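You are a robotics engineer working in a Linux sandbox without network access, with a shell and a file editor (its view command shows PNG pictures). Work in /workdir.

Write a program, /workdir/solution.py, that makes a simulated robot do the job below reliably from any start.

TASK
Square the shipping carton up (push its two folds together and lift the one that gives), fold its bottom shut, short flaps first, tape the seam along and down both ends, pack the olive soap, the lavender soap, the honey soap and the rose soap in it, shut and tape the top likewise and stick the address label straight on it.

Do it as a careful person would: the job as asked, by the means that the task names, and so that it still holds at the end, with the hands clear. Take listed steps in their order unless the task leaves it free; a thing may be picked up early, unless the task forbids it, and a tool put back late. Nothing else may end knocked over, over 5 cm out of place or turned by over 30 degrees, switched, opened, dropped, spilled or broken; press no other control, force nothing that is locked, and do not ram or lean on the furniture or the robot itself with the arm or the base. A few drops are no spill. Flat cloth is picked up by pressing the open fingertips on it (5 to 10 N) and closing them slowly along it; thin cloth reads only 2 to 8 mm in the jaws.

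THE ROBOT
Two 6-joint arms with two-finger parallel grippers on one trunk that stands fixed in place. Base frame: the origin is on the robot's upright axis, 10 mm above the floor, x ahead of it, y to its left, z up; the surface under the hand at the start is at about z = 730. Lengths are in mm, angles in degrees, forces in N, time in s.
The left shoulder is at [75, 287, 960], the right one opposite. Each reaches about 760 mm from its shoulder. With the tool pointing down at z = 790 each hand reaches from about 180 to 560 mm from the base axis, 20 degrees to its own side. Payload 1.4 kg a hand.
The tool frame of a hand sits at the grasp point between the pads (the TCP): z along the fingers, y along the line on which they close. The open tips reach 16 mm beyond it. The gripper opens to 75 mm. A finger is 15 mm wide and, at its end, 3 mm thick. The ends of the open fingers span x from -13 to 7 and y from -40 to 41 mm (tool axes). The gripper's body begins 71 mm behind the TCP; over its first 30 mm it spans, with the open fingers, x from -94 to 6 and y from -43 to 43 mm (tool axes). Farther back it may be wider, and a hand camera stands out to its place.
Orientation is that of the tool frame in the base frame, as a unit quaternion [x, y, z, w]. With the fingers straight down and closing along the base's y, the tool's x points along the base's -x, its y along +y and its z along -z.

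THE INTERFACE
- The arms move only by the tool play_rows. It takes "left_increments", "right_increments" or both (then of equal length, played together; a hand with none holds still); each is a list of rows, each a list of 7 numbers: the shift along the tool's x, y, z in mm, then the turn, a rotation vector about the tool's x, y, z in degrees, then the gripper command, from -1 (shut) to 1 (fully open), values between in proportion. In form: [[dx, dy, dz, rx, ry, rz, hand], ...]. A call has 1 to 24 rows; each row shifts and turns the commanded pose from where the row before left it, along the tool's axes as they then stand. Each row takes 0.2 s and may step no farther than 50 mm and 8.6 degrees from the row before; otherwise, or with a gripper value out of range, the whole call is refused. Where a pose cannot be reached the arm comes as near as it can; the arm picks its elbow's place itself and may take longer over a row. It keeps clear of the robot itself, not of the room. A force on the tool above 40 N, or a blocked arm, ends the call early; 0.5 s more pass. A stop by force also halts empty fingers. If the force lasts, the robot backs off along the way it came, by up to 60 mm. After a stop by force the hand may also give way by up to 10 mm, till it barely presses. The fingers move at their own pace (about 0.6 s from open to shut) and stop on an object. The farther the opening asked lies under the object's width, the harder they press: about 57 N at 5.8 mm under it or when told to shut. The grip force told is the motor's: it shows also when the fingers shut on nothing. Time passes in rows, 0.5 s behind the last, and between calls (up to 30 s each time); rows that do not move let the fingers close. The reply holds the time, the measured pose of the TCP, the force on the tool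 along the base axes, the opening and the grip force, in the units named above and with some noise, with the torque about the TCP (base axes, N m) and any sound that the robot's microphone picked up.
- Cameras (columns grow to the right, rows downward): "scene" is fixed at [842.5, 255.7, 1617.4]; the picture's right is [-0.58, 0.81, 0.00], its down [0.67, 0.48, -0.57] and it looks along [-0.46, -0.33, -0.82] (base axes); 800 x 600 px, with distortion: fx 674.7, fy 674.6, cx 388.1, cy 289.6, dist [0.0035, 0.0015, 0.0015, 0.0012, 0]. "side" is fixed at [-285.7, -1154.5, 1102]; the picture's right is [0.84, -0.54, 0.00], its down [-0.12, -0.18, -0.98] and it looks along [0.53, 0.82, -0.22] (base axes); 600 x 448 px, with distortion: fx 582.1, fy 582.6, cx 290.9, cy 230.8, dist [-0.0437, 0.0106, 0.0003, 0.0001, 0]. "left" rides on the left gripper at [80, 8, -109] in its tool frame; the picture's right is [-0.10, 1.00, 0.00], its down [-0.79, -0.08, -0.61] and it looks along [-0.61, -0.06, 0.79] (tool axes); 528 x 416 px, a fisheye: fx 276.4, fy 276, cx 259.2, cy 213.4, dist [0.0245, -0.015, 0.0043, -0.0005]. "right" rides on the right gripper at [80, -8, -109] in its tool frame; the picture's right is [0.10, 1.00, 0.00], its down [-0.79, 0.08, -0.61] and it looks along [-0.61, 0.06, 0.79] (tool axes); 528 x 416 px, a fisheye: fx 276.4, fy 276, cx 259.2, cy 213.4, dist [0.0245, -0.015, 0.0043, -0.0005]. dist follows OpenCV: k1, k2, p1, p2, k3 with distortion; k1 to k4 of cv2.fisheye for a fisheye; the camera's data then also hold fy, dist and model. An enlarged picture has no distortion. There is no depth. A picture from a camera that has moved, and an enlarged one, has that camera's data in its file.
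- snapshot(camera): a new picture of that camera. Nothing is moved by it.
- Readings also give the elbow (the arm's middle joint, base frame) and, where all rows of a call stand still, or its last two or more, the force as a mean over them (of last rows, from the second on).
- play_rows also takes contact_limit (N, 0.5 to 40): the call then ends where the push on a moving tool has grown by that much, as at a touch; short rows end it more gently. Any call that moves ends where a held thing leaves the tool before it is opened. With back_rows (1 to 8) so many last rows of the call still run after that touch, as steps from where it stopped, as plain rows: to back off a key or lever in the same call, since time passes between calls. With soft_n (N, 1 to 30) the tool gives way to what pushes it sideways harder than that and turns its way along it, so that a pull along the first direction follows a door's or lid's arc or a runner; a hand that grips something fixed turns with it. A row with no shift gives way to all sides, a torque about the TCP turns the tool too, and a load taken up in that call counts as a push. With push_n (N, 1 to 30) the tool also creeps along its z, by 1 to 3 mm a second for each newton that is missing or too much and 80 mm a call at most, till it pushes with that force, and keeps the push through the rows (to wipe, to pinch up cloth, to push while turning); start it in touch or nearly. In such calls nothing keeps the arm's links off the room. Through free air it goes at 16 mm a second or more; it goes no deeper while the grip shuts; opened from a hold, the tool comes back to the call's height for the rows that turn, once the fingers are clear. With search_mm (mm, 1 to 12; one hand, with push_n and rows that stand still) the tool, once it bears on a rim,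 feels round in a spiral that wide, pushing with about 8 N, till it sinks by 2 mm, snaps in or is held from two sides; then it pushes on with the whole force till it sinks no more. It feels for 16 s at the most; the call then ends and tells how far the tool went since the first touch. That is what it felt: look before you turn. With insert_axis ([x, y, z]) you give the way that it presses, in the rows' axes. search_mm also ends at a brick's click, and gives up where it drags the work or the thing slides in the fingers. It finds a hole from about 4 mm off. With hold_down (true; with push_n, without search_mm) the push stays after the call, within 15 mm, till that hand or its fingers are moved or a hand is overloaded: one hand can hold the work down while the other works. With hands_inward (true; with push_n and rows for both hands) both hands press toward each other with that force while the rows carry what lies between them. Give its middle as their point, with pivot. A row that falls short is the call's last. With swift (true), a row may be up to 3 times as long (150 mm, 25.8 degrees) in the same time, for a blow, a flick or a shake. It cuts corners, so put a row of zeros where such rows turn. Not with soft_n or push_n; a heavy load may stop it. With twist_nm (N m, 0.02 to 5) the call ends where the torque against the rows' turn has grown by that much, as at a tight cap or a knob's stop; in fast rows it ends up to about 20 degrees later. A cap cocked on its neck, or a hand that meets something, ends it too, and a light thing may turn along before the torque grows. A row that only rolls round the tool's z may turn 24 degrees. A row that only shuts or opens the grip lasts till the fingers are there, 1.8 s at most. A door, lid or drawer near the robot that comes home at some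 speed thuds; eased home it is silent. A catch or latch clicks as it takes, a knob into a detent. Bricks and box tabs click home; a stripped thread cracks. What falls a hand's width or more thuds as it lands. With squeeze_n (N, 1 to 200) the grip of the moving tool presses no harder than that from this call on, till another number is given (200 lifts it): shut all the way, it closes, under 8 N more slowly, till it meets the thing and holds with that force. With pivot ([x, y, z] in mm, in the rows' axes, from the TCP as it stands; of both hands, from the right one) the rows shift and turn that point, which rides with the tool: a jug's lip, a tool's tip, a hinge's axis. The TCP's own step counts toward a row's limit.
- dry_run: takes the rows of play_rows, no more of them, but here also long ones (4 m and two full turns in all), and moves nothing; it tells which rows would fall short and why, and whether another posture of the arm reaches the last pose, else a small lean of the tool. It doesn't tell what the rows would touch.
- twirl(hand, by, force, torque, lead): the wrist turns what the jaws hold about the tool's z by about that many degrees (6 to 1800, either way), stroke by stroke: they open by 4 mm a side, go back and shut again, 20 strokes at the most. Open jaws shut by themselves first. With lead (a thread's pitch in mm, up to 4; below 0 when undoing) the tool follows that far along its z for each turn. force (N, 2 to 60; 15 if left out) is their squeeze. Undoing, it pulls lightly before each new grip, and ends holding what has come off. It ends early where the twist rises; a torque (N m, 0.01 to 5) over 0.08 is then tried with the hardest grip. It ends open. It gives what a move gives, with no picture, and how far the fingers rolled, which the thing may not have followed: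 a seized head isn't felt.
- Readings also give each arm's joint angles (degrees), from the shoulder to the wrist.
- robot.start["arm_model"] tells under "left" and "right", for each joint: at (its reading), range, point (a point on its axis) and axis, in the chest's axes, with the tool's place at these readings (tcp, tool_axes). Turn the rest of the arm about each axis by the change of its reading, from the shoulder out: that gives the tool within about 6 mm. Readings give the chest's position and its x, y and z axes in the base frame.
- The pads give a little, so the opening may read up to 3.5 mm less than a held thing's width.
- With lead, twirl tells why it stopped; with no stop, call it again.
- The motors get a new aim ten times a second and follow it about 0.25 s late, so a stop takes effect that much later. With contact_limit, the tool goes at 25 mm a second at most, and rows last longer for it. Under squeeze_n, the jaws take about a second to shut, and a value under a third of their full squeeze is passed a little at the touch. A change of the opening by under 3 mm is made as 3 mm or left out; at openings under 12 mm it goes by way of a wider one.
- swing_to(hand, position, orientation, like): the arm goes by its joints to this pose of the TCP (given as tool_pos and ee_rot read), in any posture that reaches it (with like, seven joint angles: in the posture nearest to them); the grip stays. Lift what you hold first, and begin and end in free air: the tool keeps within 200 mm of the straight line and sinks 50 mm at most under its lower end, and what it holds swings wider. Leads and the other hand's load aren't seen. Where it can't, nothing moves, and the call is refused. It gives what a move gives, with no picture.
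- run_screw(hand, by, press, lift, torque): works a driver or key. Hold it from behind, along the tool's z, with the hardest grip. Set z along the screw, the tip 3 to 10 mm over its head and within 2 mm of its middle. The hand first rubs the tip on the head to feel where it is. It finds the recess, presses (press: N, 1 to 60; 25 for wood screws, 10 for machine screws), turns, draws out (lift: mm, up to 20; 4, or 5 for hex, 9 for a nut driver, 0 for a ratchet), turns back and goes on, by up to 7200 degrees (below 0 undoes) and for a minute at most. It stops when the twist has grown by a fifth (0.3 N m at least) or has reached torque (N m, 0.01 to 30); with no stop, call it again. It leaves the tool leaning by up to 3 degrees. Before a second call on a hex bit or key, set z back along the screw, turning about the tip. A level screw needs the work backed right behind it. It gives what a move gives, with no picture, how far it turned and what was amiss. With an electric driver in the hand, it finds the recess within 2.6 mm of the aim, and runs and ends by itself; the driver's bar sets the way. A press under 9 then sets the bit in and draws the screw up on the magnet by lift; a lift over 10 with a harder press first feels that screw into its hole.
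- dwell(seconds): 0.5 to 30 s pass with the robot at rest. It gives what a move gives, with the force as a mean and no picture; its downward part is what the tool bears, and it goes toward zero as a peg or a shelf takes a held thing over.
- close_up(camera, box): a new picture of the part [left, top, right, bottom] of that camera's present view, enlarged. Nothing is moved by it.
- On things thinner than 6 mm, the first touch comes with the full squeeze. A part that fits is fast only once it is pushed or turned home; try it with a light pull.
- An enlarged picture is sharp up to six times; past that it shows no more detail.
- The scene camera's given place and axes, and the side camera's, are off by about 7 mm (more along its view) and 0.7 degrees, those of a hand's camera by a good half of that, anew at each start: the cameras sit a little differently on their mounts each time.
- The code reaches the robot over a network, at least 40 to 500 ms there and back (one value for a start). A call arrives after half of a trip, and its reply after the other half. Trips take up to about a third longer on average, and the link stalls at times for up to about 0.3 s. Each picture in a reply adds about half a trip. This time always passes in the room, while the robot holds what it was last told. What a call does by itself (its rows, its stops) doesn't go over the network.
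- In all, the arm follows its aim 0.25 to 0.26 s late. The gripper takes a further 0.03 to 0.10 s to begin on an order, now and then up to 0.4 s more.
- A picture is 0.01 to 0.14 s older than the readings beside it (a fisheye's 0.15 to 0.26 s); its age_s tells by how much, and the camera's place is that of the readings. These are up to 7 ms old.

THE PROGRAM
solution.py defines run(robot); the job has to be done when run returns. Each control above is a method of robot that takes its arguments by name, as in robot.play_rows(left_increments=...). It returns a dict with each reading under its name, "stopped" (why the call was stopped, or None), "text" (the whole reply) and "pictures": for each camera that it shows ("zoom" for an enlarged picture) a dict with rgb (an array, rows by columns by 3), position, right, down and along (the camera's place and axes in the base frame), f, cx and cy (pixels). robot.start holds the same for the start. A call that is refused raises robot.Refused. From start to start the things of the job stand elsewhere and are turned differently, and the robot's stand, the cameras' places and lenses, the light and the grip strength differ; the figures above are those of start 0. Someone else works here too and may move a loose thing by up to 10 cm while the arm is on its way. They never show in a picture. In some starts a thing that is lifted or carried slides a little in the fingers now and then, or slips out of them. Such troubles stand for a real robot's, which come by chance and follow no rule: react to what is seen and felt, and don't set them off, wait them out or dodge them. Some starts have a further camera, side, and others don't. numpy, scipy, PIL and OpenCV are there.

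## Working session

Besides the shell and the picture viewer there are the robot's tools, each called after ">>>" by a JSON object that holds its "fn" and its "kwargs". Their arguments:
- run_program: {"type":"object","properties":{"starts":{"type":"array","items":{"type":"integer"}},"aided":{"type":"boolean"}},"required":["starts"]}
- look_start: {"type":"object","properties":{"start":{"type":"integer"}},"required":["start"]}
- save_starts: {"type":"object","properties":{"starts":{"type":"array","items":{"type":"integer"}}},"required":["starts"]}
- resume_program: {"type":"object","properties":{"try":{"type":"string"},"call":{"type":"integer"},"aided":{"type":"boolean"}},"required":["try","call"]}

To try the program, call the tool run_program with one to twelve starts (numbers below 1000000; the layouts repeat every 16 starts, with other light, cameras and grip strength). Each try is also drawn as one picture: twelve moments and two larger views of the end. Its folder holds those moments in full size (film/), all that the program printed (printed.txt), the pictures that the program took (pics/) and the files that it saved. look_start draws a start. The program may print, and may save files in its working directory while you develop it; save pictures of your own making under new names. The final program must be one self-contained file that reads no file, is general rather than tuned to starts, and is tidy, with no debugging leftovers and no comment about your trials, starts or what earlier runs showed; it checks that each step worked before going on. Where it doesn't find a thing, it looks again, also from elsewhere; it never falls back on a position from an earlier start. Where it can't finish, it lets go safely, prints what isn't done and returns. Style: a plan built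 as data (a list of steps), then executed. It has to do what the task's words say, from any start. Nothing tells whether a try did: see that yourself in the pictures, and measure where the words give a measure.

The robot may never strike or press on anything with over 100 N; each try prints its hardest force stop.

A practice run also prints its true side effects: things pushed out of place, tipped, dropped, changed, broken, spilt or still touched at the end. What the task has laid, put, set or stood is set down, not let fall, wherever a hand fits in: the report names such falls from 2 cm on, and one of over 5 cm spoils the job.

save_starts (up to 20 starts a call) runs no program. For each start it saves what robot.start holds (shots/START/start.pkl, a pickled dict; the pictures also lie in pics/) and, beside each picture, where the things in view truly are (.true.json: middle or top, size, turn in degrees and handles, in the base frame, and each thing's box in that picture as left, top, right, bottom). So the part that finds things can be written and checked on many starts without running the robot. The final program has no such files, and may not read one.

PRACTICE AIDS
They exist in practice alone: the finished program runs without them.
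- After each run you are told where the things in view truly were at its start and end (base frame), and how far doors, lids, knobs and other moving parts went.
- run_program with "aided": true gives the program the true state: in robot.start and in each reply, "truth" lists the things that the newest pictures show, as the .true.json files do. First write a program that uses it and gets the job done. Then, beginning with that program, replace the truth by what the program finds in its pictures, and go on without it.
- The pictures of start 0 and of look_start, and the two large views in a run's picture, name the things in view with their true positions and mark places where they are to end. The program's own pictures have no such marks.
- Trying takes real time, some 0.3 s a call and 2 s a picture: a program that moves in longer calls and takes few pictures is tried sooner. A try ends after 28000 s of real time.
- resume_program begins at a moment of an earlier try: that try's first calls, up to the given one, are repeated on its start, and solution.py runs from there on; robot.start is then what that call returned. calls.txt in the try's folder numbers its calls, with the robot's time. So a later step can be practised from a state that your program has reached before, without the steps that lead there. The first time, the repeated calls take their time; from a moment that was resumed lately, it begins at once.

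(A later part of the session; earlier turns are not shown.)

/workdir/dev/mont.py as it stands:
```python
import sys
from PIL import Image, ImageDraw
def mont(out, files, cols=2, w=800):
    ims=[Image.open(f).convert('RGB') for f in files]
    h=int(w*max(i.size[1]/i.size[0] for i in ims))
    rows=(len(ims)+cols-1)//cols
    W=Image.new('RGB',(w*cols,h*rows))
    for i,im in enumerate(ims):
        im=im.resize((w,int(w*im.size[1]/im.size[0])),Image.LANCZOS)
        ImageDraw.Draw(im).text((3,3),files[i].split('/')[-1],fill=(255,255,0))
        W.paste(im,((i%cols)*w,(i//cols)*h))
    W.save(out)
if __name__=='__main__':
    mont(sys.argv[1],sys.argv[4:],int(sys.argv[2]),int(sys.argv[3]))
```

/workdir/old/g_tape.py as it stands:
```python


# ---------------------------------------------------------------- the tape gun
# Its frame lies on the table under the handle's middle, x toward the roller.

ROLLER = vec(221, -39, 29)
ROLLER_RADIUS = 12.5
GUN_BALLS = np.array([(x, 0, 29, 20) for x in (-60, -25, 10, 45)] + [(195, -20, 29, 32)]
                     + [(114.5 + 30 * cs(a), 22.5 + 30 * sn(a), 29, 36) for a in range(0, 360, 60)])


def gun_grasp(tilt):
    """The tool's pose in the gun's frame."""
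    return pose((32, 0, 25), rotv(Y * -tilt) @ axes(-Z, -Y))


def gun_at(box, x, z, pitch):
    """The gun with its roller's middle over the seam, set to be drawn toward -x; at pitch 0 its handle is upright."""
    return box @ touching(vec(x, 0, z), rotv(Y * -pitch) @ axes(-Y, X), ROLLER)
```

```bash
cd /workdir && cat src/a_kin.py src/ab_room.py
```

```text
import math
import re
from contextlib import suppress
from itertools import product

import numpy as np
import cv2
from scipy.spatial.transform import Rotation
from scipy.optimize import least_squares
from scipy.sparse.csgraph import dijkstra

X, Y, Z = np.eye(3)
SIDES = ("left", "right")
OTHER = {"left": "right", "right": "left"}


def vec(*a):
    return np.array(a, float)


def unit(v):
    v = np.asarray(v, float)
    return v / np.linalg.norm(v)


def rotv(v):
    """Rotation matrix of a rotation vector in degrees."""
    return cv2.Rodrigues(np.radians(np.asarray(v, float)))[0]


def logr(R):
    return Rotation.from_matrix(R).as_rotvec(degrees=True)


def pose(p=(0, 0, 0), R=None):
    T = np.eye(4)
    T[:3, 3] = p
    if R is not None:
        T[:3, :3] = R
    return T


def shift(x=0.0, y=0.0, z=0.0):
    return pose((x, y, z))


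def turn(axis, angle, about=(0, 0, 0)):
    R = rotv(np.asarray(axis, float) * angle)
    return pose(about - R @ np.asarray(about, float), R)


def inv(T):
    return pose(-T[:3, :3].T @ T[:3, 3], T[:3, :3].T)


def apply(T, p):
    return np.asarray(p, float) @ T[:3, :3].T + T[:3, 3]


def axes(z, y):
    """Tool axes with the fingers along z that close as nearly as can be along y."""
    z = unit(z)
    x = unit(np.cross(y, z))
    return np.column_stack([x, np.cross(z, x), z])


def blend(A, B, s):
    R = A[:3, :3] @ rotv(s * logr(A[:3, :3].T @ B[:3, :3]))
    return pose(A[:3, 3] + s * (B[:3, 3] - A[:3, 3]), R)


def apart(A, B):
    """Distance and angle between two poses."""
    return np.linalg.norm(A[:3, 3] - B[:3, 3]), np.linalg.norm(logr(A[:3, :3].T @ B[:3, :3]))


def wrap(a, period=360.0):
    return (a + period / 2) % period - period / 2


def heading(v):
    return math.degrees(math.atan2(v[1], v[0]))


def sn(angle):
    return math.sin(math.radians(angle))


def cs(angle):
    return math.cos(math.radians(angle))


def level(angle):
    return vec(cs(angle), sn(angle), 0)


def down(yaw=0.0):
    return axes(-Z, level(yaw + 90))


TIP = (0, 0, 16)


def touching(p, R, own=TIP):
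    """The tool pose with these axes that has one of the tool's own points at p."""
    return pose(p - R @ vec(*own), R)


ARM_BASE = {"left": vec(60, 300, 960), "right": vec(60, -300, 960)}
LINKS = np.array([[20, 0, 0], [0, 0, 264], [-60, 0, 245], [0, 0, 74], [0, 0, 0], [44, 0, 166.3]], float)
JOINT_AXES = np.array([Z, Y, Y, Y, -X, Z])
JOINT_LOW = vec(-148, -88, 2, -88, -88, -118)
JOINT_HIGH = vec(148, 118, 175, 88, 88, 118)
ZERO_ERRORS = {side: np.zeros(6) for side in SIDES}  # true less read joint angles; the calibration fills them in


def from_base(side, poses):
    return np.linalg.norm((poses[..., :3, 3] - ARM_BASE[side])[..., :2], axis=-1)


def joints_read(side, reading):
    q = reading[side + "_joint angles"]
    s = 1 if side == "right" else -1
    return vec(s * q[0], q[1], q[3], q[4], s * (90 - q[5]), s * q[6])


def joints_told(side, q):
    s = 1 if side == "right" else -1
    return [float(v) for v in (s * q[0], q[1], 0, q[2], q[3], 90 - s * q[4], s * q[5])]


def hinge(axis, angles):
    """Rotation matrices about one axis, for an array of angles in degrees."""
    a = np.radians(angles)[..., None, None]
    K = np.array([[0, -axis[2], axis[1]], [axis[2], 0, -axis[0]], [-axis[1], axis[0], 0]])
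    return np.eye(3) + np.sin(a) * K + (1 - np.cos(a)) * (K @ K)


def chain(side, q):
    """Frames at the six joints (after their turn) and at the tool, for one or many sets of joint angles."""
    q = np.asarray(q, float)
    frames = np.tile(np.eye(4), (7, *q.shape[:-1], 1, 1))
    p, R = ARM_BASE[side], np.eye(3)
    for j in range(7):
        if j < 6:
            R = R @ hinge(JOINT_AXES[j], q[..., j])
        frames[j, ..., :3, :3], frames[j, ..., :3, 3] = R, p
        p = p + R @ LINKS[min(j, 5)]
    return frames


def forward(side, q):
    return chain(side, q)[6]


def inverse(side, T):
    """Joint angles for one or many tool poses, and how far they stay inside their ranges (negative: out of reach)."""
    R = T[..., :3, :3]
    w = T[..., :3, 3] - R @ LINKS[5] - ARM_BASE[side]
    q1 = np.degrees(np.arctan2(w[..., 1], w[..., 0]))
    R = hinge(Z, -q1) @ R
    q5 = np.degrees(np.arcsin(np.clip(R[..., 1, 2], -1, 1)))
    pitch = (np.arctan2(R[..., 0, 2], R[..., 2, 2]) + 0.5) % (2 * np.pi) - 0.5
    r = np.hypot(w[..., 0], w[..., 1]) - 20 - 74 * np.sin(pitch)
    h = w[..., 2] - 74 * np.cos(pitch)
    d, a, b = np.hypot(r, h), 264.0, math.hypot(245, 60)
    bend = np.arccos(np.clip((d * d - a * a - b * b) / (2 * a * b), -1, 1))
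    q2 = np.degrees(np.arctan2(r, h) - np.arctan2(b * np.sin(bend), a + b * np.cos(bend)))
    q3 = np.degrees(bend + math.atan2(60, 245))
    pitch = np.degrees(pitch)
    R = hinge(X, q5) @ hinge(Y, -pitch) @ R
    q = np.stack([q1, q2, q3, pitch - q2 - q3, q5, np.degrees(np.arctan2(R[..., 1, 0], R[..., 0, 0]))], axis=-1)
    read = q - ZERO_ERRORS[side]
    return q, np.minimum(np.minimum(read - JOINT_LOW, JOINT_HIGH - read).min(-1), (a + b - d - 8) / 2)


LINK_MASS = vec(0.15, 1.47, 0.98, 0.47, 0.40, 0.75)
LINK_MIDDLE = np.array([[10, 0, 0], [0, 0, 132], [-54, 0, 122], [0, 0, 55], [-35, 0, 3], [0, 0, 75]], float)
JOINT_GIVE = vec(0, 0.03, 0.04, 0.28, 0.42, 0)
JOINT_PLAY = vec(0, 0, 0, 0.07, 0.07, 0)


def sag(side, q):
    """Degrees by which the joints yield to the arm's weight, unseen by the motors."""
    frames = chain(side, q)
    middles = np.array([apply(T, m) for T, m in zip(frames, LINK_MIDDLE)])
    torque = np.zeros(6)
    for j in range(6):
        arm = LINK_MASS[j:] @ (middles[j:] - frames[j][:3, 3])
        torque[j] = 9.81e-3 * vec(-arm[1], arm[0], 0) @ frames[j][:3, :3] @ JOINT_AXES[j]
    return JOINT_GIVE * torque + JOINT_PLAY * np.tanh(torque / 0.03)


JOINT_STIFFNESS = vec(260, 200, 280, 8.5, 9, 8)


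def leaned(side, q, loads):
    """The joint angles to ask for so that the soft joints rest at q while the tool exerts forces at points of its own."""
    frames = chain(side, q)
    turning = np.einsum("j...ab,jb->j...a", frames[:6, ..., :3, :3], JOINT_AXES)
    torque = sum((np.cross(turning, frames[6, ..., :3, :] @ (*at, 1) - frames[:6, ..., :3, 3]) * force).sum(-1) for force, at in loads)
    return q + np.degrees(np.moveaxis(torque, 0, -1) / 1000 / JOINT_STIFFNESS)


def lean(side, T, loads):
    q = leaned(side, inverse(side, T)[0], loads)
    q[4] = np.clip(q[4], -89, 89)
    return forward(side, q)


# ---------------------------------------------------------------- keeping clear

class Trouble(Exception):
    """A step did not come out as it should."""


def check(fact, otherwise):
    if not fact:
        raise Trouble(otherwise)


def block(place, low, high):
    """A solid box, given by two opposite corners in the axes of a pose."""
    low, high = vec(*low), vec(*high)
    return inv(place @ pose((low + high) / 2)), np.abs(high - low) / 2


BEAM = block(np.eye(4), (-100, -440, 700), (140, 440, 895))
MAST = block(np.eye(4), (-200, -90, 895), (20, 90, 1800))
BEAM_CORE = block(np.eye(4), (-100, -430, 835), (138, 430, 835))
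NO_LOAD = np.zeros((0, 4))
FINGER = np.array([(6, 3, 16), (-6, 3, 16), (6, 6, 0), (-19, 6, 0), (6, 12, -16), (-14, 12, -16), (-34, 12, -16),
                   (7, 20, -33), (-20, 20, -33), (-52, 20, -33), (8, 28, -50), (-18, 28, -50), (-44, 28, -50),
                   (-72, 26, -44), (-94, 28, -52)], float)  # x, thickness, z
FINGERS = np.array([(x, s * y, z, 0) for x, thickness, z in FINGER for y in (0, thickness) for s in (-1, 1)])
PALM = np.array([(x, y, z, 0) for x in (-94, -68, -42, -16, 9) for y in (-43, 43) for z in (-68, -87)]
                + [(-44, 0, z, 30) for z in (-105, -135, -170)] + [(x, 0, -123, 9) for x in (5, 25, 45, 65)]
                + [(-78, 0, -90, 18), (-5, 0, -75, 14), (86, 0, -121, 22)], float)  # balls: x, y, z, radius
ARM = [(1, (0, 0, 90, 40)), (1, (0, 0, 180, 40)), (2, (0, 0, 0, 55)), (2, (-60, 0, 40, 40)), (2, (-60, 0, 95, 35)),
       (2, (-60, 0, 145, 35)), (2, (-60, 0, 195, 35)), (3, (0, 30, 0, 38)), (3, (0, -30, 0, 38)),
       (3, (-62, 0, 74, 40)), (3, (-62, 0, 50, 38))]  # joint, ball
FIST = np.array([(0, 0, 0, 25), (-20, 0, -35, 42), (-20, 0, -70, 50), (-65, 0, -70, 50), (-44, 0, -120, 35),
                 (-44, 0, -165, 35), (35, 0, -123, 15), (86, 0, -121, 22)], float)
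ATTITUDES = np.array([rotv(Z * way) @ rotv(Y * -tilt) @ rotv(Z * (roll - way)) @ down()
                      for tilt in range(12, 76, 8) for way in range(0, 360, 15) for roll in range(0, 360, 15)])


def fingertips(normal, slope=15):
    """Poses that touch a plane through the origin with the very tips of the shut fingers."""
    own = np.vstack([FINGERS, PALM])
    heights = normal @ ATTITUDES @ (own[:, :3] - TIP).T - own[:, 3]
    lowest = heights[:, :8].min(1)
    rise = (heights[:, 8:] - lowest[:, None]) / np.linalg.norm(own[8:, :3] - TIP, axis=1)
    return np.array([touching(-lowest[k] * normal, ATTITUDES[k]) for k in np.flatnonzero(rise.min(1) > sn(slope))])


def placed(side, q, own):
    """Centres and radii of the arm's balls and of those that ride with the tool, at one or many postures."""
    frames = chain(side, q)
    tool = own[..., :3] @ np.swapaxes(frames[6][..., :3, :3], -1, -2) + frames[6][..., None, :3, 3]
    arm = np.stack([frames[j][..., :3, :3] @ ball[:3] + frames[j][..., :3, 3] for j, ball in ARM], axis=-2)
    return np.concatenate([tool, arm], axis=-2), np.r_[own.reshape(-1, *own.shape[-2:])[0, :, 3], [ball[3] for _, ball in ARM]]


def bulk(side, q, load=NO_LOAD):
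    return placed(side, q, np.vstack([FIST, load]))


def sweep(side, poses, load=NO_LOAD):
    centres, radii = bulk(side, inverse(side, np.array(poses))[0], load)
    return centres.reshape(-1, 3), np.tile(radii, len(centres))


def hidden(eyes, points, balls):
    """Whether a ball lies between each eye and each point."""
    line = points - eyes[..., None, :]
    off = balls[0] - eyes[..., None, :]
    length = (line**2).sum(-1)[..., None]
    both = line @ np.swapaxes(off, -1, -2)
    s = np.clip(both / length, 0, 1)
    return ((off**2).sum(-1)[..., None, :] - 2 * s * both + s * s * length < balls[1]**2).any(-1)


def distance(points, solids):
    """How far points lie outside the nearest of the solids (negative: inside)."""
    least = np.full(np.shape(points)[:-1], 999.0)
    for inside, half in solids:
        d = np.abs(apply(inside, points)) - half
        least = np.minimum(least, np.linalg.norm(np.maximum(d, 0), axis=-1) + np.minimum(d.max(-1), 0))
    return least


def off_body(points, radii):
    """How far an arm's balls stay outside the zone that the robot keeps free round its beam."""
    return (distance(points, [BEAM_CORE]) - 30 - np.maximum(radii, 22)).min(-1)


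def lattice(low, high, gap=45):
    return np.array(list(product(*(np.linspace(a, b, 2 + int((b - a) / gap)) for a, b in zip(low, high)))))


def carried(poses, points):
    """Points given in the axes of a pose, at each of many poses."""
    poses = np.asarray(poses)
    return np.asarray(points, float) @ np.swapaxes(poses[..., :3, :3], -1, -2) + poses[..., None, :3, 3]


class Room:
    """The obstacles round one arm, and the force that its fingertips are to exert among them."""

    def __init__(self, table, solids, other=None, push=None):
        self.table, self.solids, self.other, self.push = table, solids, other, push

    def clearance(self, side, q, opening=0.0, load=NO_LOAD):
        own = np.vstack([FINGERS, PALM, load])
        spread = np.zeros(own.shape)
        spread[:len(FINGERS), 1] = np.resize((-0.5, 0.5), len(FINGERS))
        points, radii = placed(side, q, own + np.multiply.outer(opening, spread))
        least = np.minimum((distance(points, self.solids) - radii).min(-1), off_body(points, radii))
        if self.push is not None:  # The robot keeps the pose that is asked for off itself, not the one that results.
            least = np.minimum(least, off_body(*placed(side, leaned(side, q, [(self.push, TIP)]), own)))
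        # The table's height is known better than the rest, and the fingertips may touch it.
        least = np.minimum(least, 3 * (points[..., 16:, 2] - radii[16:] - self.table).min(-1))
        if self.other is not None:
            points, radii = bulk(side, q, load)
            gaps = np.linalg.norm(points[..., None, :] - self.other[0], axis=-1) - self.other[1] - radii[:, None]
            least = np.minimum(least, gaps.min((-1, -2)))
        return least

    def ease(self, side, paths, opening=0.0, load=NO_LOAD):
        """A mark for each path, from its least clearance and joint margin; one over zero can be gone."""
        q, margin = inverse(side, np.asarray(paths))
        marks = 1.5 * margin.min(-1)
        fit = marks > 0
        if fit.any():
            both = np.stack([marks[fit], self.clearance(side, q[fit], opening, load).min(-1)])
            marks[fit] = np.minimum(both, 18).min(0) + 0.1 * np.minimum(both, 30).min(0) + 0.02 * np.minimum(both, 50).sum(0)
        return marks

    def choose(self, side, paths, what, opening=0.0, load=NO_LOAD, dislike=0.0, judged=slice(None)):
        """The easiest of some paths, judged by all or some of their poses."""
        paths = np.asarray(paths)
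        marks = self.ease(side, paths[:, judged], opening, load)
        if marks.max() < 1:
            raise Trouble(f"the {side} hand has no clear way to {what}")
        return paths[np.where(marks < 1, -999, marks - dislike).argmax()]

    def route(self, side, start, end, opening, load):
        """Poses to go through by the joints, from one pose to another."""
        ends = [start, end]
        near = [shift(0, 0, up) @ T @ shift(0, 0, -back) for T in ends for up, back in
                ((0, 60), (0, 130), (70, 0), (150, 0), (240, 0), (100, 80))]
        near += [pose(70 * level(way) + 80 * Z) @ T for T in ends for way in range(0, 360, 90)]
        q, margin = inverse(side, np.array(ends + near))
        high = [(a, *rest) for a in (q[0, 0], q[1, 0], 0) for rest in ((-5, 85, 55, 0, 0), (-25, 115, 45, 0, 0))]
        raised = [np.clip(a - lift, JOINT_LOW + 5, JOINT_HIGH - 5) for a in q[:2]
                  for lift in (vec(0, 15, 0, 0, 0, 0), vec(0, 35, 0, 0, 0, 0))]
        nodes = np.vstack([q[:2], q[2:][margin[2:] > 5], high, raised])
        wanted = min(25, self.clearance(side, q[:2], opening, load).min() - 1)
        costs = np.abs((nodes[:, None] - nodes) * (1.5, 1.5, 1, 1, 1, 1)).max(-1) + 8
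        least = np.full(costs.shape, np.nan)
        while True:
            before = dijkstra(costs, indices=0, return_predecessors=True)[1]
            way = [1]
            while way[0] != 0:
                way.insert(0, before[way[0]])
            untried = [(a, b) for a, b in zip(way, way[1:]) if np.isnan(least[a, b])]
            if not untried:
                break
            for a, b in untried:
                steps = np.linspace(nodes[a], nodes[b], int(costs[a, b] / 2))
                least[a, b] = self.clearance(side, steps, opening, load).min()
                costs[a, b] += 20 * max(0, wanted - least[a, b]) + 1000 * (least[a, b] < min(wanted, 2) - 3)
        if least[way[:-1], way[1:]].min() < min(wanted, 2) - 3:
            raise Trouble(f"the {side} hand finds no clear way")
        return forward(side, nodes[way[1:]])
```

```bash
cd /workdir && cat src/eb_square.py; cat dev/last.sh dev/logs.sh; ls runs/063_start11 | head -60
```

```text
# ---------------------------------------------------------------- squaring the carton up

FLAT_BODY = lattice((-111, -121, 0), (261, 121, 10))
TUBE_BODY = lattice((-114, -121, 0), (114, 121, 158))
BOX_BODY = lattice((-114, -79, 0), (114, 79, 170))
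ON_TOP = fingertips(Z, 25)
LIFT = ((2, 2), (10, 2), (10, 10), (16, 12), (8, 20), (4, 35), (2, 50), (2, 70), (2, 90))  # push, wall's angle
BEND = (97, 105, 115, 125, 133)
TUBE_HALF, BOX_HALF = 121, 85  # half the lying carton's depth, with its bottom open and shut


def leaning(out, tilt, across, stops, pitches):
    """Ways along some x and z of a fingertip that closes across a fold, the hand leaning away from the carton."""
    return np.array([[touching(vec(x, 0, z), rotv(X * pitch) @ axes(-out * sn(tilt) - Z * cs(tilt), way * out), (0, way * across, 16))
                      for x, z in stops] for pitch in pitches for way in (1, -1)])


def leaning_dislike(ways):
    return 20 * np.abs(ways[:, 0, 1, 2])


def lift_ways(shear):
    """The outer one of the open fingers comes down beside the fold and leads it round."""
    x, z = 120 + 150 * cs(shear), 150 * sn(shear) - 5
    return leaning(X, 20, 39, [(x, z + 60), (x, z + 14), (x, z), (x - 3, z + 9 - 6 * sn(shear))]
                   + [(102 + 150 * cs(a), 4 + 150 * sn(a)) for a in (*(max(a, shear) for _, a in LIFT), *BEND)], (0, -8, 8))


HOLD_WAYS = leaning(-X, 28, 3, ((-135, 60), (-124, 14), (-124, 0), (-118, 1)), (0, -8, 8, 16))
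LIFT_WAYS = lift_ways(2)


def tipped(angle, back, half=TUBE_HALF):
    """The lying carton on its way up onto its far end, drawn back so that it comes to stand short of where it lay."""
    return shift(0, -(half + 79 + back) * step(angle, 20, 90), 0) @ turn(X, -angle, (0, half, 0))


def stand_ways(half):
    """Ways to hook the upper long flap, pinch it and bring it up; where each leaves the carton; how much it is disliked."""
    stops = [(0, 65, 0, 36), (0, 65, 12, -12), (10, 65, 20, -12), (13, 65, 13, -12), (17, 65, 5, -12), (20, 65, 0, -12)]
    stops += [(a, 90 - a, 0, -12) for a in range(30, 91, 10)] + [(90, 0, 0, 36)]  # carton's angle, hand's tilt, the edge in its axes
    for pitch, way, place, back in product(range(-45, 46, 9), (1, -1), (0, -25, 25), (0, 35, 70)):
        path = np.array([touching(apply(tipped(a, back, half), (place, -half, 156)),
                                  axes(Y * sn(tilt) - Z * cs(tilt), way * Y) @ rotv(Y * pitch), (-8, -way * across, deep))
                         for a, tilt, across, deep in stops])
        standing = block(shift(0, -back, 0), (-114, -79, 0), (114, 79, 2 * half))
        if (distance(apply(path[-2], PALM[:, :3]), [standing]) - PALM[:, 3]).min() > 10:
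            yield path, shift(0, -back, 0), abs(pitch) / 7 + abs(place) / 8 + back / 35


STAND_WAYS = {half: [np.array(part) for part in zip(*stand_ways(half))] for half in (TUBE_HALF, BOX_HALF)}


def stand_way(job, lying, half, without=()):
    ways, ends, dislike = STAND_WAYS[half]
    overhang = -job.scene.inland(carried(lying @ ends, BOX_BODY)).min(1)
    side, k = job.either_hand(lying @ ways[:, (0, 1, 5, 9, 12, 13)], "the upper flap", 45,
                              dislike + 30 * step(overhang, -10, 40), without)
    return side, lying @ ways[k], lying @ ends[k]


def dragged(start, end, share):
    """The flat carton on its way from one pose to another, turning about its middle."""
    return blend(start @ shift(75), end @ shift(75), share) @ shift(-75)


def drag_way(rig, side, start, end, places):
    """The easiest way for a fingertip that presses on the flat carton while it goes from one pose to another."""
    presses = np.concatenate([shift(x, y, 8 + min(5, (x + 110) / 30)) @ ON_TOP[::5] for x, y in product(places, (0, -35, 35))])
    stops = [shift(0, 0, 45) @ start] + [dragged(start, end, s) for s in np.linspace(0, 1, 5)] + [shift(0, 0, 45) @ end]
    return Room(rig.table, rig.solids("carton"), push=-6 * Z).choose(
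        side, stops @ presses[:, None], "the flat carton", judged=(1, 3, 5), dislike=30 * presses[:, 2, 2] - np.abs(presses[:, 0, 3] - 75) / 40)


def drag_ways(rig, start, site):
    """Both hands' ways as far toward the site as they can go; else one hand's, which brings the carton nearer to the other."""
    for share in (1.06, 0.6, 0.3):
        with suppress(Trouble):
            return {side: drag_way(rig, side, start, dragged(start, site, share), places)
                    for side, places in zip(SIDES, ((-60, -10), (210, 160)))}
    side = min(SIDES, key=lambda side: from_base(side, start @ shift(75)))
    nearer = pose(70 * unit((400, -50, rig.table) - apply(start, (75, 0, 0)))) @ start
    return {side: drag_way(rig, side, start, nearer, (75,))}


def drag_flat(job):
    """Slide the flat carton, under the fingertips, to where it is to be squared up."""
    rig, site = job.rig, job.sites["square"]
    for allowed in np.linspace(1, 1.6, 7):
        gap, angle = apart(job.lying, site)
        if job.shear > 20 or gap < 15 * allowed and angle < 5 * allowed:
            return
        paths = drag_ways(rig, job.lying, site)
        job.approach(paths, 0)
        rig.move({side: path[1] for side, path in paths.items()}, speed=50)
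        for part in (1, slice(2, -1)):
            rig.move({side: path[part] for side, path in paths.items()}, speed=60, spin=20,
                     push={side: (-6 * Z, TIP) for side in paths})
        rig.ease_off(*paths)
        rig.move({side: path[-1] for side, path in paths.items()})
        side, path = paths.popitem()
        job.note_tube(path[-2] @ inv(path[1]) @ job.lying, 2)
        job.see_carton()
    raise Trouble("the flat carton does not follow the fingers")


def square_up(job):
    """Push the two folds together, lift the one that gives, and take it well past upright, so that it springs back square."""
    rig, lying, flat = job.rig, job.lying, job.shear < 15
    if job.shear > 76:
        return
    room, along = Room(rig.table, rig.solids("carton")), lying[:3, 0]
    hold = room.choose("left", lying @ HOLD_WAYS, "the fold", dislike=leaning_dislike(HOLD_WAYS))
    lift = room.choose("right", lying @ lift_ways(2 if flat else job.shear), "the fold", 75, dislike=leaning_dislike(LIFT_WAYS))
    job.approach({"left": hold, "right": lift}, {"left": 0, "right": 75})
    rig.move({"left": hold[1], "right": lift[1]}, speed=80)
    hold = shift(0, 0, rig.feel_table("left", hold[2])) @ hold
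    rig.move({"left": hold[3]}, speed=20)
    if flat:
        lift = shift(0, 0, rig.feel_table("right", lift[2]) + (0, 1.5, -1.5)[job.attempt % 3]) @ lift
    rig.move({"right": lift[3]}, speed=20)
    for T, (force, angle) in zip(lift[4:], LIFT):
        force = force if flat or angle > job.shear else 2
        rig.move({"left": hold[3], "right": T}, speed=50,
                 push={"left": (0.7 * force * along - 6 * Z, TIP), "right": (-force * along, TIP)})
    bend = lift[-len(BEND):]
    weight = {"right": (-5 * Z, (0, 39 * np.sign(bend[0][:3, 1] @ along), 16))}  # keeps the carton from sliding
    rig.move({"right": bend[0]}, speed=30, push=weight)
    show(rig, 'pressed', 'right')
    rig.move({"left": hold[1::-1]})
    job.note_tube(lying, 97)
    job.free("left", bend)
    rig.move({"right": bend}, speed=50, push=weight)
    rig.rest(2.0)
    DEV(job, 'bent', 'right')
    rig.move({"right": [*shift(0, 0, 3) @ bend[::-1], shift(0, 0, 70) @ bend[0]]}, speed=70)
    job.note_tube(lying, 85)
    job.free("right")
    job.see_carton(["left"])
    check(job.shear > 76, "the carton does not stay square" if job.shear > 15 else "the fold has not given")


def lift_flap(job, lying, half):
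    """Stand the lying carton up by its upper flap; tells where it should then be."""
    rig = job.rig
    side, path, box = stand_way(job, lying, half)
    job.approach({side: path}, 45)
    rig.move({side: path[1:3]}, speed=60)
    for T, opening in zip(path[3:], (30, 15, 0)):
        rig[side].opening = opening
        rig.move({side: T}, speed=60, squeeze_n=200)
    DEV(job, 'pinched', [side])
    check(rig[side].width > 1, "the flap is not in the fingers")
    rig.move({side: path[6:-1]}, speed=100)
    rig.grip({side: 30})
    rig.move({side: path[-1]})
    return box


def stand_up(job):
    """Stand the squared carton on its top flaps."""
    if job.box is None:
        job.box, job.rim = lift_flap(job, job.lying, TUBE_HALF), RIM_BOTTOM_UP
        job.see_carton()
#!/bin/bash
# usage: last.sh [cols width] : prints log of last run and makes montage dev/m.png of saved pictures
cd /workdir; D=$(ls -d runs/* | sort -t/ -k2 -n | tail -1); echo $D; cut -c1-260 $D/log.txt
if [ -n "$1" ]; then python3 dev/mont.py dev/m.png $1 $2 $(ls $D/[0-9]*${3}*.png); fi
#!/bin/bash
# usage: logs.sh [from-step] [n last runs]: logs of all starts of the last run(s)
cd /workdir; for N in $(ls runs | cut -d_ -f1 | sort -nu | tail -${2:-1}); do for D in runs/${N}_*; do echo "== $D"; sed -n "/^#${1:-[0-9]*} /,\$p" $D/log.txt | sed 's/ the carton//; s/  */ /g; s/ the / /g; s/heard: //; s/, rip/+/g' | cut -c1-200 | awk '/^#/{printf "\n%s %s %s", $1,$2,$3; next}{printf ";%s",$0}'; echo; done; done
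000_scene_wedge.png
001_scene_near55.png
002_scene_both.png
003_scene_roll.png
004_scene_roll.png
005_scene_roll.png
006_scene_at.png
007_scene_shut.png
008_scene_out.png
009_scene_over.png
010_scene_lay.png
011_scene_lay.png
012_scene_lay.png
calls.txt
film
film.png
log.txt
pics
printed.txt
rec_0491_carton.pkl
rec_0502_carton.pkl
rec_0507_gun.pkl
rec_0511_gun.pkl
rec_0515_held.pkl
rec_0522_held.pkl
rec_0547_held.pkl
rec_0553_gun.pkl
rec_0557_carton.pkl
rec_0560_end.pkl
rec_0564_end.pkl
rec_0569_label.pkl
s23.pkl
s24.pkl
s25.pkl
s26.pkl
s27.pkl
solution.py
```

```bash
cd /workdir && tail -18 runs/063_start11/log.txt | cut -c1-220; python3 dev/mont.py dev/m.png 4 400 runs/063_start11/00[6-9]*.png runs/063_start11/01*.png
```

```text
  [557] carton r 445,-172,-52 d 1,-2,1 a 90,90,90,90 true 90,90,90,90 sh 90/87 q 91/3
  orange 70,66,65,66,66,68,69,72,73,73,75
  orange 82,78,77
  orange 86,76,78
#24 [565] 997s put the tape gun back
#25 [566] 998s clear the way to the label
  [569] label r d 0,1,1 q 100/0
  label left [ 0 -1 15] 0 22
#26 [570] 1003s stick the label on
  label left [ 0 -1 15] 0 22
[574] at |l 589,42,817 e2,-1,6 2d F-2,2,2 M1,-9,0 w30.2
[576] shut |l 588,42,813 e1,-1,3 1d F-2,1,1 M5,0,-5 w0.3
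[578] out |l 526,91,818 e2,-1,0 0d F2,-1,-1 M3,6,2 w0.3
[581] over |l 385,-155,923 e2,0,4 1d F-2,2,0 M-2,-6,0 w0.3
[583] lay |l 383,-155,884 e0,-1,3 1d F0,0,0 M7,4,-1 w0.3
[585] lay |l 377,-148,865 e1,-1,3 1d F-1,1,2 M5,0,-3 w0.3
[587] lay |l 374,-145,845 e0,-2,2 1d F0,0,2 M6,2,-3 w0.3
#27 [589] end
```

View /workdir/dev/m.png

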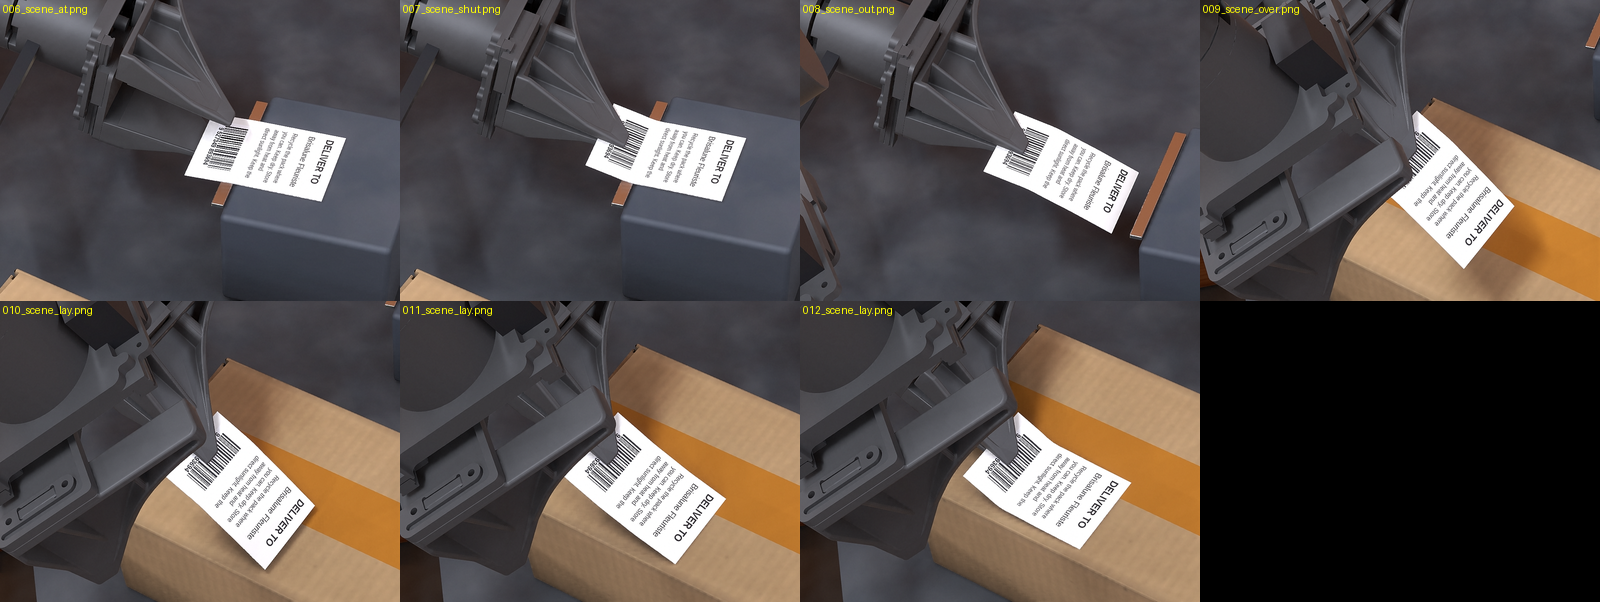

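```bash
cd /workdir && grep -ho "|l [^|]* w0\.[0-9]" runs/06[0-2]*/log.txt | grep -o "w0.*" | sort | uniq -c; cat src/g_tape.py
```

```text
      4 w0.0


# ---------------------------------------------------------------- taping

ROLLER = vec(220, -33, 29)  # in the gun's frame
OVER, BESIDE = 12, 126  # where the roller's middle is as it touches the carton's top or its end
GUN_BALLS = np.array([(x, 0, 29, 20) for x in (-60, -25, 10, 45)] + [(195, -15, 29, 32)]
                     + [(115 + 30 * cs(a), 25 + 30 * sn(a), 29, 36) for a in range(0, 360, 60)])
HUB = np.array([(115, 25, 54) + 36.5 * level(a) for a in range(0, 360, 10)])
GUN_GRASP = pose((32, 0, 25), rotv(Y * -20) @ axes(-Z, -Y))
SLIDING_GRASPS = np.array([GUN_GRASP] + [pose((x, 0, z), rotv(Y * pitch) @ axes(-Z, Y)) for x, z, pitch in
                                         ((-12, 27, 0), (-12, 27, -20), (-12, 27, -35), (14, 32, 0))])
STROKE = ((BESIDE + 25, -55, -15), (BESIDE, -12, -15), (104, OVER, 5), (10, OVER, 15), (-40, OVER, 35), (-90, OVER, 52),
          (-BESIDE, 0, 55), (-BESIDE, -55, 55), (-BESIDE - 40, -55, 15))  # the roller's x and z, the gun's pitch
BRACES = list(product((-85, -70, -55, -40), (35, 45, 55, 65), range(-75, 1, 15), range(0, 360, 30)))  # x, tilt, way, roll
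BRACE_POSES = np.array([touching(vec(x, 58, 0), rotv(Z * way) @ rotv(Y * -tilt) @ down(roll)) for x, tilt, way, roll in BRACES])


def gun_at(top, stops):
    """The gun with its roller over the seam, set to be drawn toward -x; at pitch 0 its handle is upright."""
    return np.expand_dims(top, -3) @ np.array([touching(vec(x, 0, z), rotv(Y * -pitch) @ axes(-Y, X), ROLLER)
                                               for x, z, pitch in stops])


def stroke_marks(rig, tops, without=()):
    """How easily cartons with these tops are taped."""
    guns, room = gun_at(tops, STROKE), Room(rig.table, rig.solids("carton", "gun", *without))
    clear = (distance(carried(guns, GUN_BALLS[:, :3]), room.solids) - GUN_BALLS[:, 3]).min((1, 2))
    return np.minimum(room.ease("right", guns @ GUN_GRASP, 22), clear)


def pick_marks(rig, low):
    """How easily the right hand comes down on the gun's handle, in each of some poses."""
    return Room(rig.table, rig.solids("gun")).ease("right", np.stack([shift(0, 0, 60) @ low, low], 1), 60)


def brace_way(rig, top, grasp, without=()):
    """The left hand's way onto the carton's corner, beside the gun as it goes down the end."""
    ending = gun_at(top, STROKE[3:-1])
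    room = Room(rig.table, rig.solids("carton", *without) + [solid for gun in ending for solid in moved(GUN, gun)],
                sweep("right", ending @ grasp), -20 * Z)
    braces = top @ BRACE_POSES
    low = (FINGERS[:, :3] @ braces[:, 2, :3].T).min(0) - 16 * braces[:, 2, 2]
    braces[:, 2, 3] -= low
    return room.choose("left", np.stack([shift(0, 0, 40) @ braces, braces], 1), "the carton's corner",
                       dislike=vec(*(tilt / 10 - x / 30 for x, tilt, *_ in BRACES)) + 50 * (low < -6))


def hold_gun(hand, held):
    hand.take("gun", held, 4.2, (100, 10, 27), GUN_BALLS)


def gun_seat(view, tool):
    """The gun's pose in the tool's axes, by its red hub, or None where that does not show."""
    def seat(values):
        return inv(GUN_GRASP) @ turn(Y, values[1], GUN_GRASP[:3, 3]) @ turn(Z, values[2], GUN_GRASP[:3, 3]) @ shift(values[0])

    layer = evidence(view, lambda *tint: 2 * np.maximum(red_look(*tint), 0) - 1)
    values, shown, amiss = fit([view], [[layer]], lambda v: [[apply(tool @ seat(v), HUB)]], (0, 0, 0), (4, 4, 3), 25)
    log_held(JOB[0], view, values, shown, amiss)
    return seat(values) if shown > 0.35 and amiss < 0.2 else None


def see_held_gun(job):
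    """See how the gun sits in the fingers."""
    hand = job.rig["right"]
    view = job.look("right")
    seat = gun_seat(view, view.place @ inv(hand.mount @ hand.mount_error))
    check(17 < hand.width < 27 and seat is not None, "the tape gun is not in the fingers")
    hold_gun(hand, seat)


def grip_gun(job, grasp):
    rig = job.rig
    job.hover("right", "gun", grasp, 60)
    rig.move({"right": job.scene["gun"] @ grasp}, speed=80)
    rig.grip({"right": 0})
    check(17 < rig["right"].width < 27, "the tape gun is not in the fingers")


def slide_gun(job, places, dislike=0.0):
    """Slide the gun over the table to the best of some places."""
    rig, scene = job.rig, job.scene
    marks = np.array([np.minimum(pick_marks(rig, places @ grasp), pick_marks(rig, scene["gun"] @ grasp[None]))
                      for grasp in SLIDING_GRASPS])
    check(marks.max() > 1, "no hand can turn the tape gun")
    way, k = np.unravel_index(np.where(marks < 1, -999, marks - dislike).argmax(), marks.shape)
    grasp = SLIDING_GRASPS[way]
    log('  dock', rel(scene["gun"], places[k]), way, round(marks[way, k]))
    grip_gun(job, grasp)
    rig.move({"right": [blend(scene["gun"], places[k], s) @ grasp for s in (0.5, 1)]}, speed=80, spin=30)
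    rig.grip({"right": 60})
    rig.move({"right": shift(0, 0, 60) @ places[k] @ grasp})
    scene.note("gun", places[k])
    scene.find("gun", [job.look("right")], places[k])


def take_gun(job):
    """Take the gun as the taping needs it; where the wrist does not turn so far, turn the gun first."""
    rig, hand, scene = job.rig, job.rig["right"], job.scene
    if hand.holds == "gun":
        return
    job.see("gun", ["right"])
    job.gun_home = scene["gun"] if job.gun_home is None else job.gun_home
    if pick_marks(rig, scene["gun"] @ GUN_GRASP[None])[0] < 8:
        moves = np.array(list(product(range(-60, 61, 30), range(-90, 91, 30), range(-20, 81, 10))))
        places = np.array([slid(scene["gun"], move) for move in moves])
        balls = carried(places, GUN_BALLS[:, :3])
        slide_gun(job, places, np.abs(moves) @ (0.03, 0.03, 0.05) + 3 * wanting(pick_marks(rig, places @ GUN_GRASP), 10, 22)
                  + wanting((distance(balls, rig.solids("gun")) - GUN_BALLS[:, 3]).min(1), 15, 90)
                  + wanting(scene.inland(balls[:, 2:]).min(1), 0, 40))
    grip_gun(job, GUN_GRASP)
    scene.forget("gun")
    hold_gun(hand, inv(GUN_GRASP))
    rig.move({"right": shift(0, 0, 70) @ hand.goal}, speed=80)
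    see_held_gun(job)


def put_gun_down(job):
    rig, hand, place = job.rig, job.rig["right"], job.scene["gun"]
    if hand.holds != "gun":
        return
    rig.travel("right", shift(0, 0, 70) @ place @ inv(hand.held))
    see_held_gun(job)
    low = place @ inv(hand.held)
    rig.move({"right": shift(0, 0, 15) @ low}, speed=80)
    rig.move({"right": low}, speed=30)
    hand.release()
    rig.move({"right": low})
    rig.grip({"right": 60})
    rig.move({"right": shift(0, 0, 60) @ low})
    job.scene.note("gun", place)
    job.scene.find("gun", [job.look("right")], place)


def return_gun(job):
    """Leave the gun as it was found."""
    for _ in range(3):
        gap, angle = apart(job.scene["gun"], job.gun_home)
        if gap < 15 and angle < 7:
            return
        job.see("gun", ["right"])
        slide_gun(job, job.gun_home[None])
    raise Trouble("the tape gun does not lie as it did")


def tape(job):
    """Lay tape up one end, along the seam and down the other end, and cut it; the left hand keeps the carton shut."""
    take_gun(job)
    rig, left, right = job.rig, job.rig["left"], job.rig["right"]
    top = job.box @ shift(0, 0, job.rim + 4)
    along = top[:3, 0]

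    def draw(stops, force=(0, 0, 0), speed=50):
        rig.move({"right": gun_at(top, stops) @ inv(right.held)}, speed=speed,
                 push={"right": (vec(*force), apply(right.held, ROLLER))})
        log_roller(job, top, stops)

    brace = brace_way(rig, top, inv(right.held))
    hold = [top @ touching(vec(-80, 0, up), rotv(Y * -40) @ axes(-Z, Y)) for up in (60, 30, 0)]
    left.opening = 64
    rig.travel("left", hold[0])
    rig.move({"left": hold[1:2 + (job.flaps[1] > 80)]}, speed=50)
    for force in (14, 22):
        rig.move({"left": hold[2]}, speed=40, push={"left": (-force * Z, TIP)})
    job.note_box(flaps=(90, 90, 90, 90))
    rig.travel("right", gun_at(top, STROKE)[0] @ inv(right.held))
    see_held_gun(job)
    draw([(BESIDE, -55, -15)])
    draw([(BESIDE, -55, -15), (BESIDE, -12, -15)], -4 * along, 40)
    draw([(BESIDE - 3, -10, -15), (BESIDE - 5, 4, -10), (110, 10, 0)])
    draw([(104, OVER, 5), (10, OVER, 15)], -6 * Z)
    rig.ease_off("left")
    rig.move({"left": pose(-40 * along) @ hold[0]})
    left.opening = 0
    rig.travel("left", brace[0])
    rig.move({"left": brace[1]}, speed=50)
    rig.move({"left": brace[1]}, push={"left": (-20 * Z, TIP)})
    draw([(-40, OVER, 35), (-90, OVER, 52), (-102, OVER, 53)], -6 * Z)
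    draw([(-112, OVER, 54), (-BESIDE - 6, 6, 55), (-BESIDE - 9, -16, 55)])
    draw([(-BESIDE, -16, 55), (-BESIDE, -55, 55)], 4 * along, 40)
    draw([(-BESIDE, -55, 30)], 2 * along)
    draw([(-BESIDE - 40, -55, 15)])
    rig.ease_off("left")
    rig.move({"left": brace[0]})
    job.free("left")
    draw([(-BESIDE - 40, 40, 15)], speed=120)
    put_gun_down(job)
    check_tape(job)


def taped_share(view, face, along):
    """The share of a line on one of the carton's faces that is more orange than the card on both sides of it."""
    points = apply(face, grid(along, (-50, -8, 8, 50), 0))
    orange = view.sample(points, cv2.blur(view.tints[0] + view.tints[1], (3, 3)))
    clear = view.sample(points, view.clear).min(1) > 0.9
    more = orange[:, 1:3].min(1) - orange[:, ::3].mean(1)
    log('  orange', I(100 * more[clear]))
    return np.mean(more[clear] > 0.1) if clear.any() else 0


def end_face(way):
    """One of the carton's ends, from the middle of its shut top: x leads down it and z out of it."""
    return turn(Z, way) @ shift(114, 0, 0) @ turn(Y, 90)


def check_tape(job):
    views = job.see_carton(["right"])
    top = job.box @ shift(0, 0, job.rim + 4)
    check(taped_share(views[0], top, range(-100, 101, 20)) > 0.85, "the tape does not cover the seam")
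    for side, way in (("right", 0), ("left", 180)):
        end = top @ end_face(way)
        view = job.watch([side], apply(end, [(10, -50, 0), (40, 50, 0)]), 35, 260, toward=end[:3, 2])
        record(job, 'end', [view], end=end)
        check(taped_share(view, end, (12, 20, 28)) > 0.6, "the tape does not go down an end")
```

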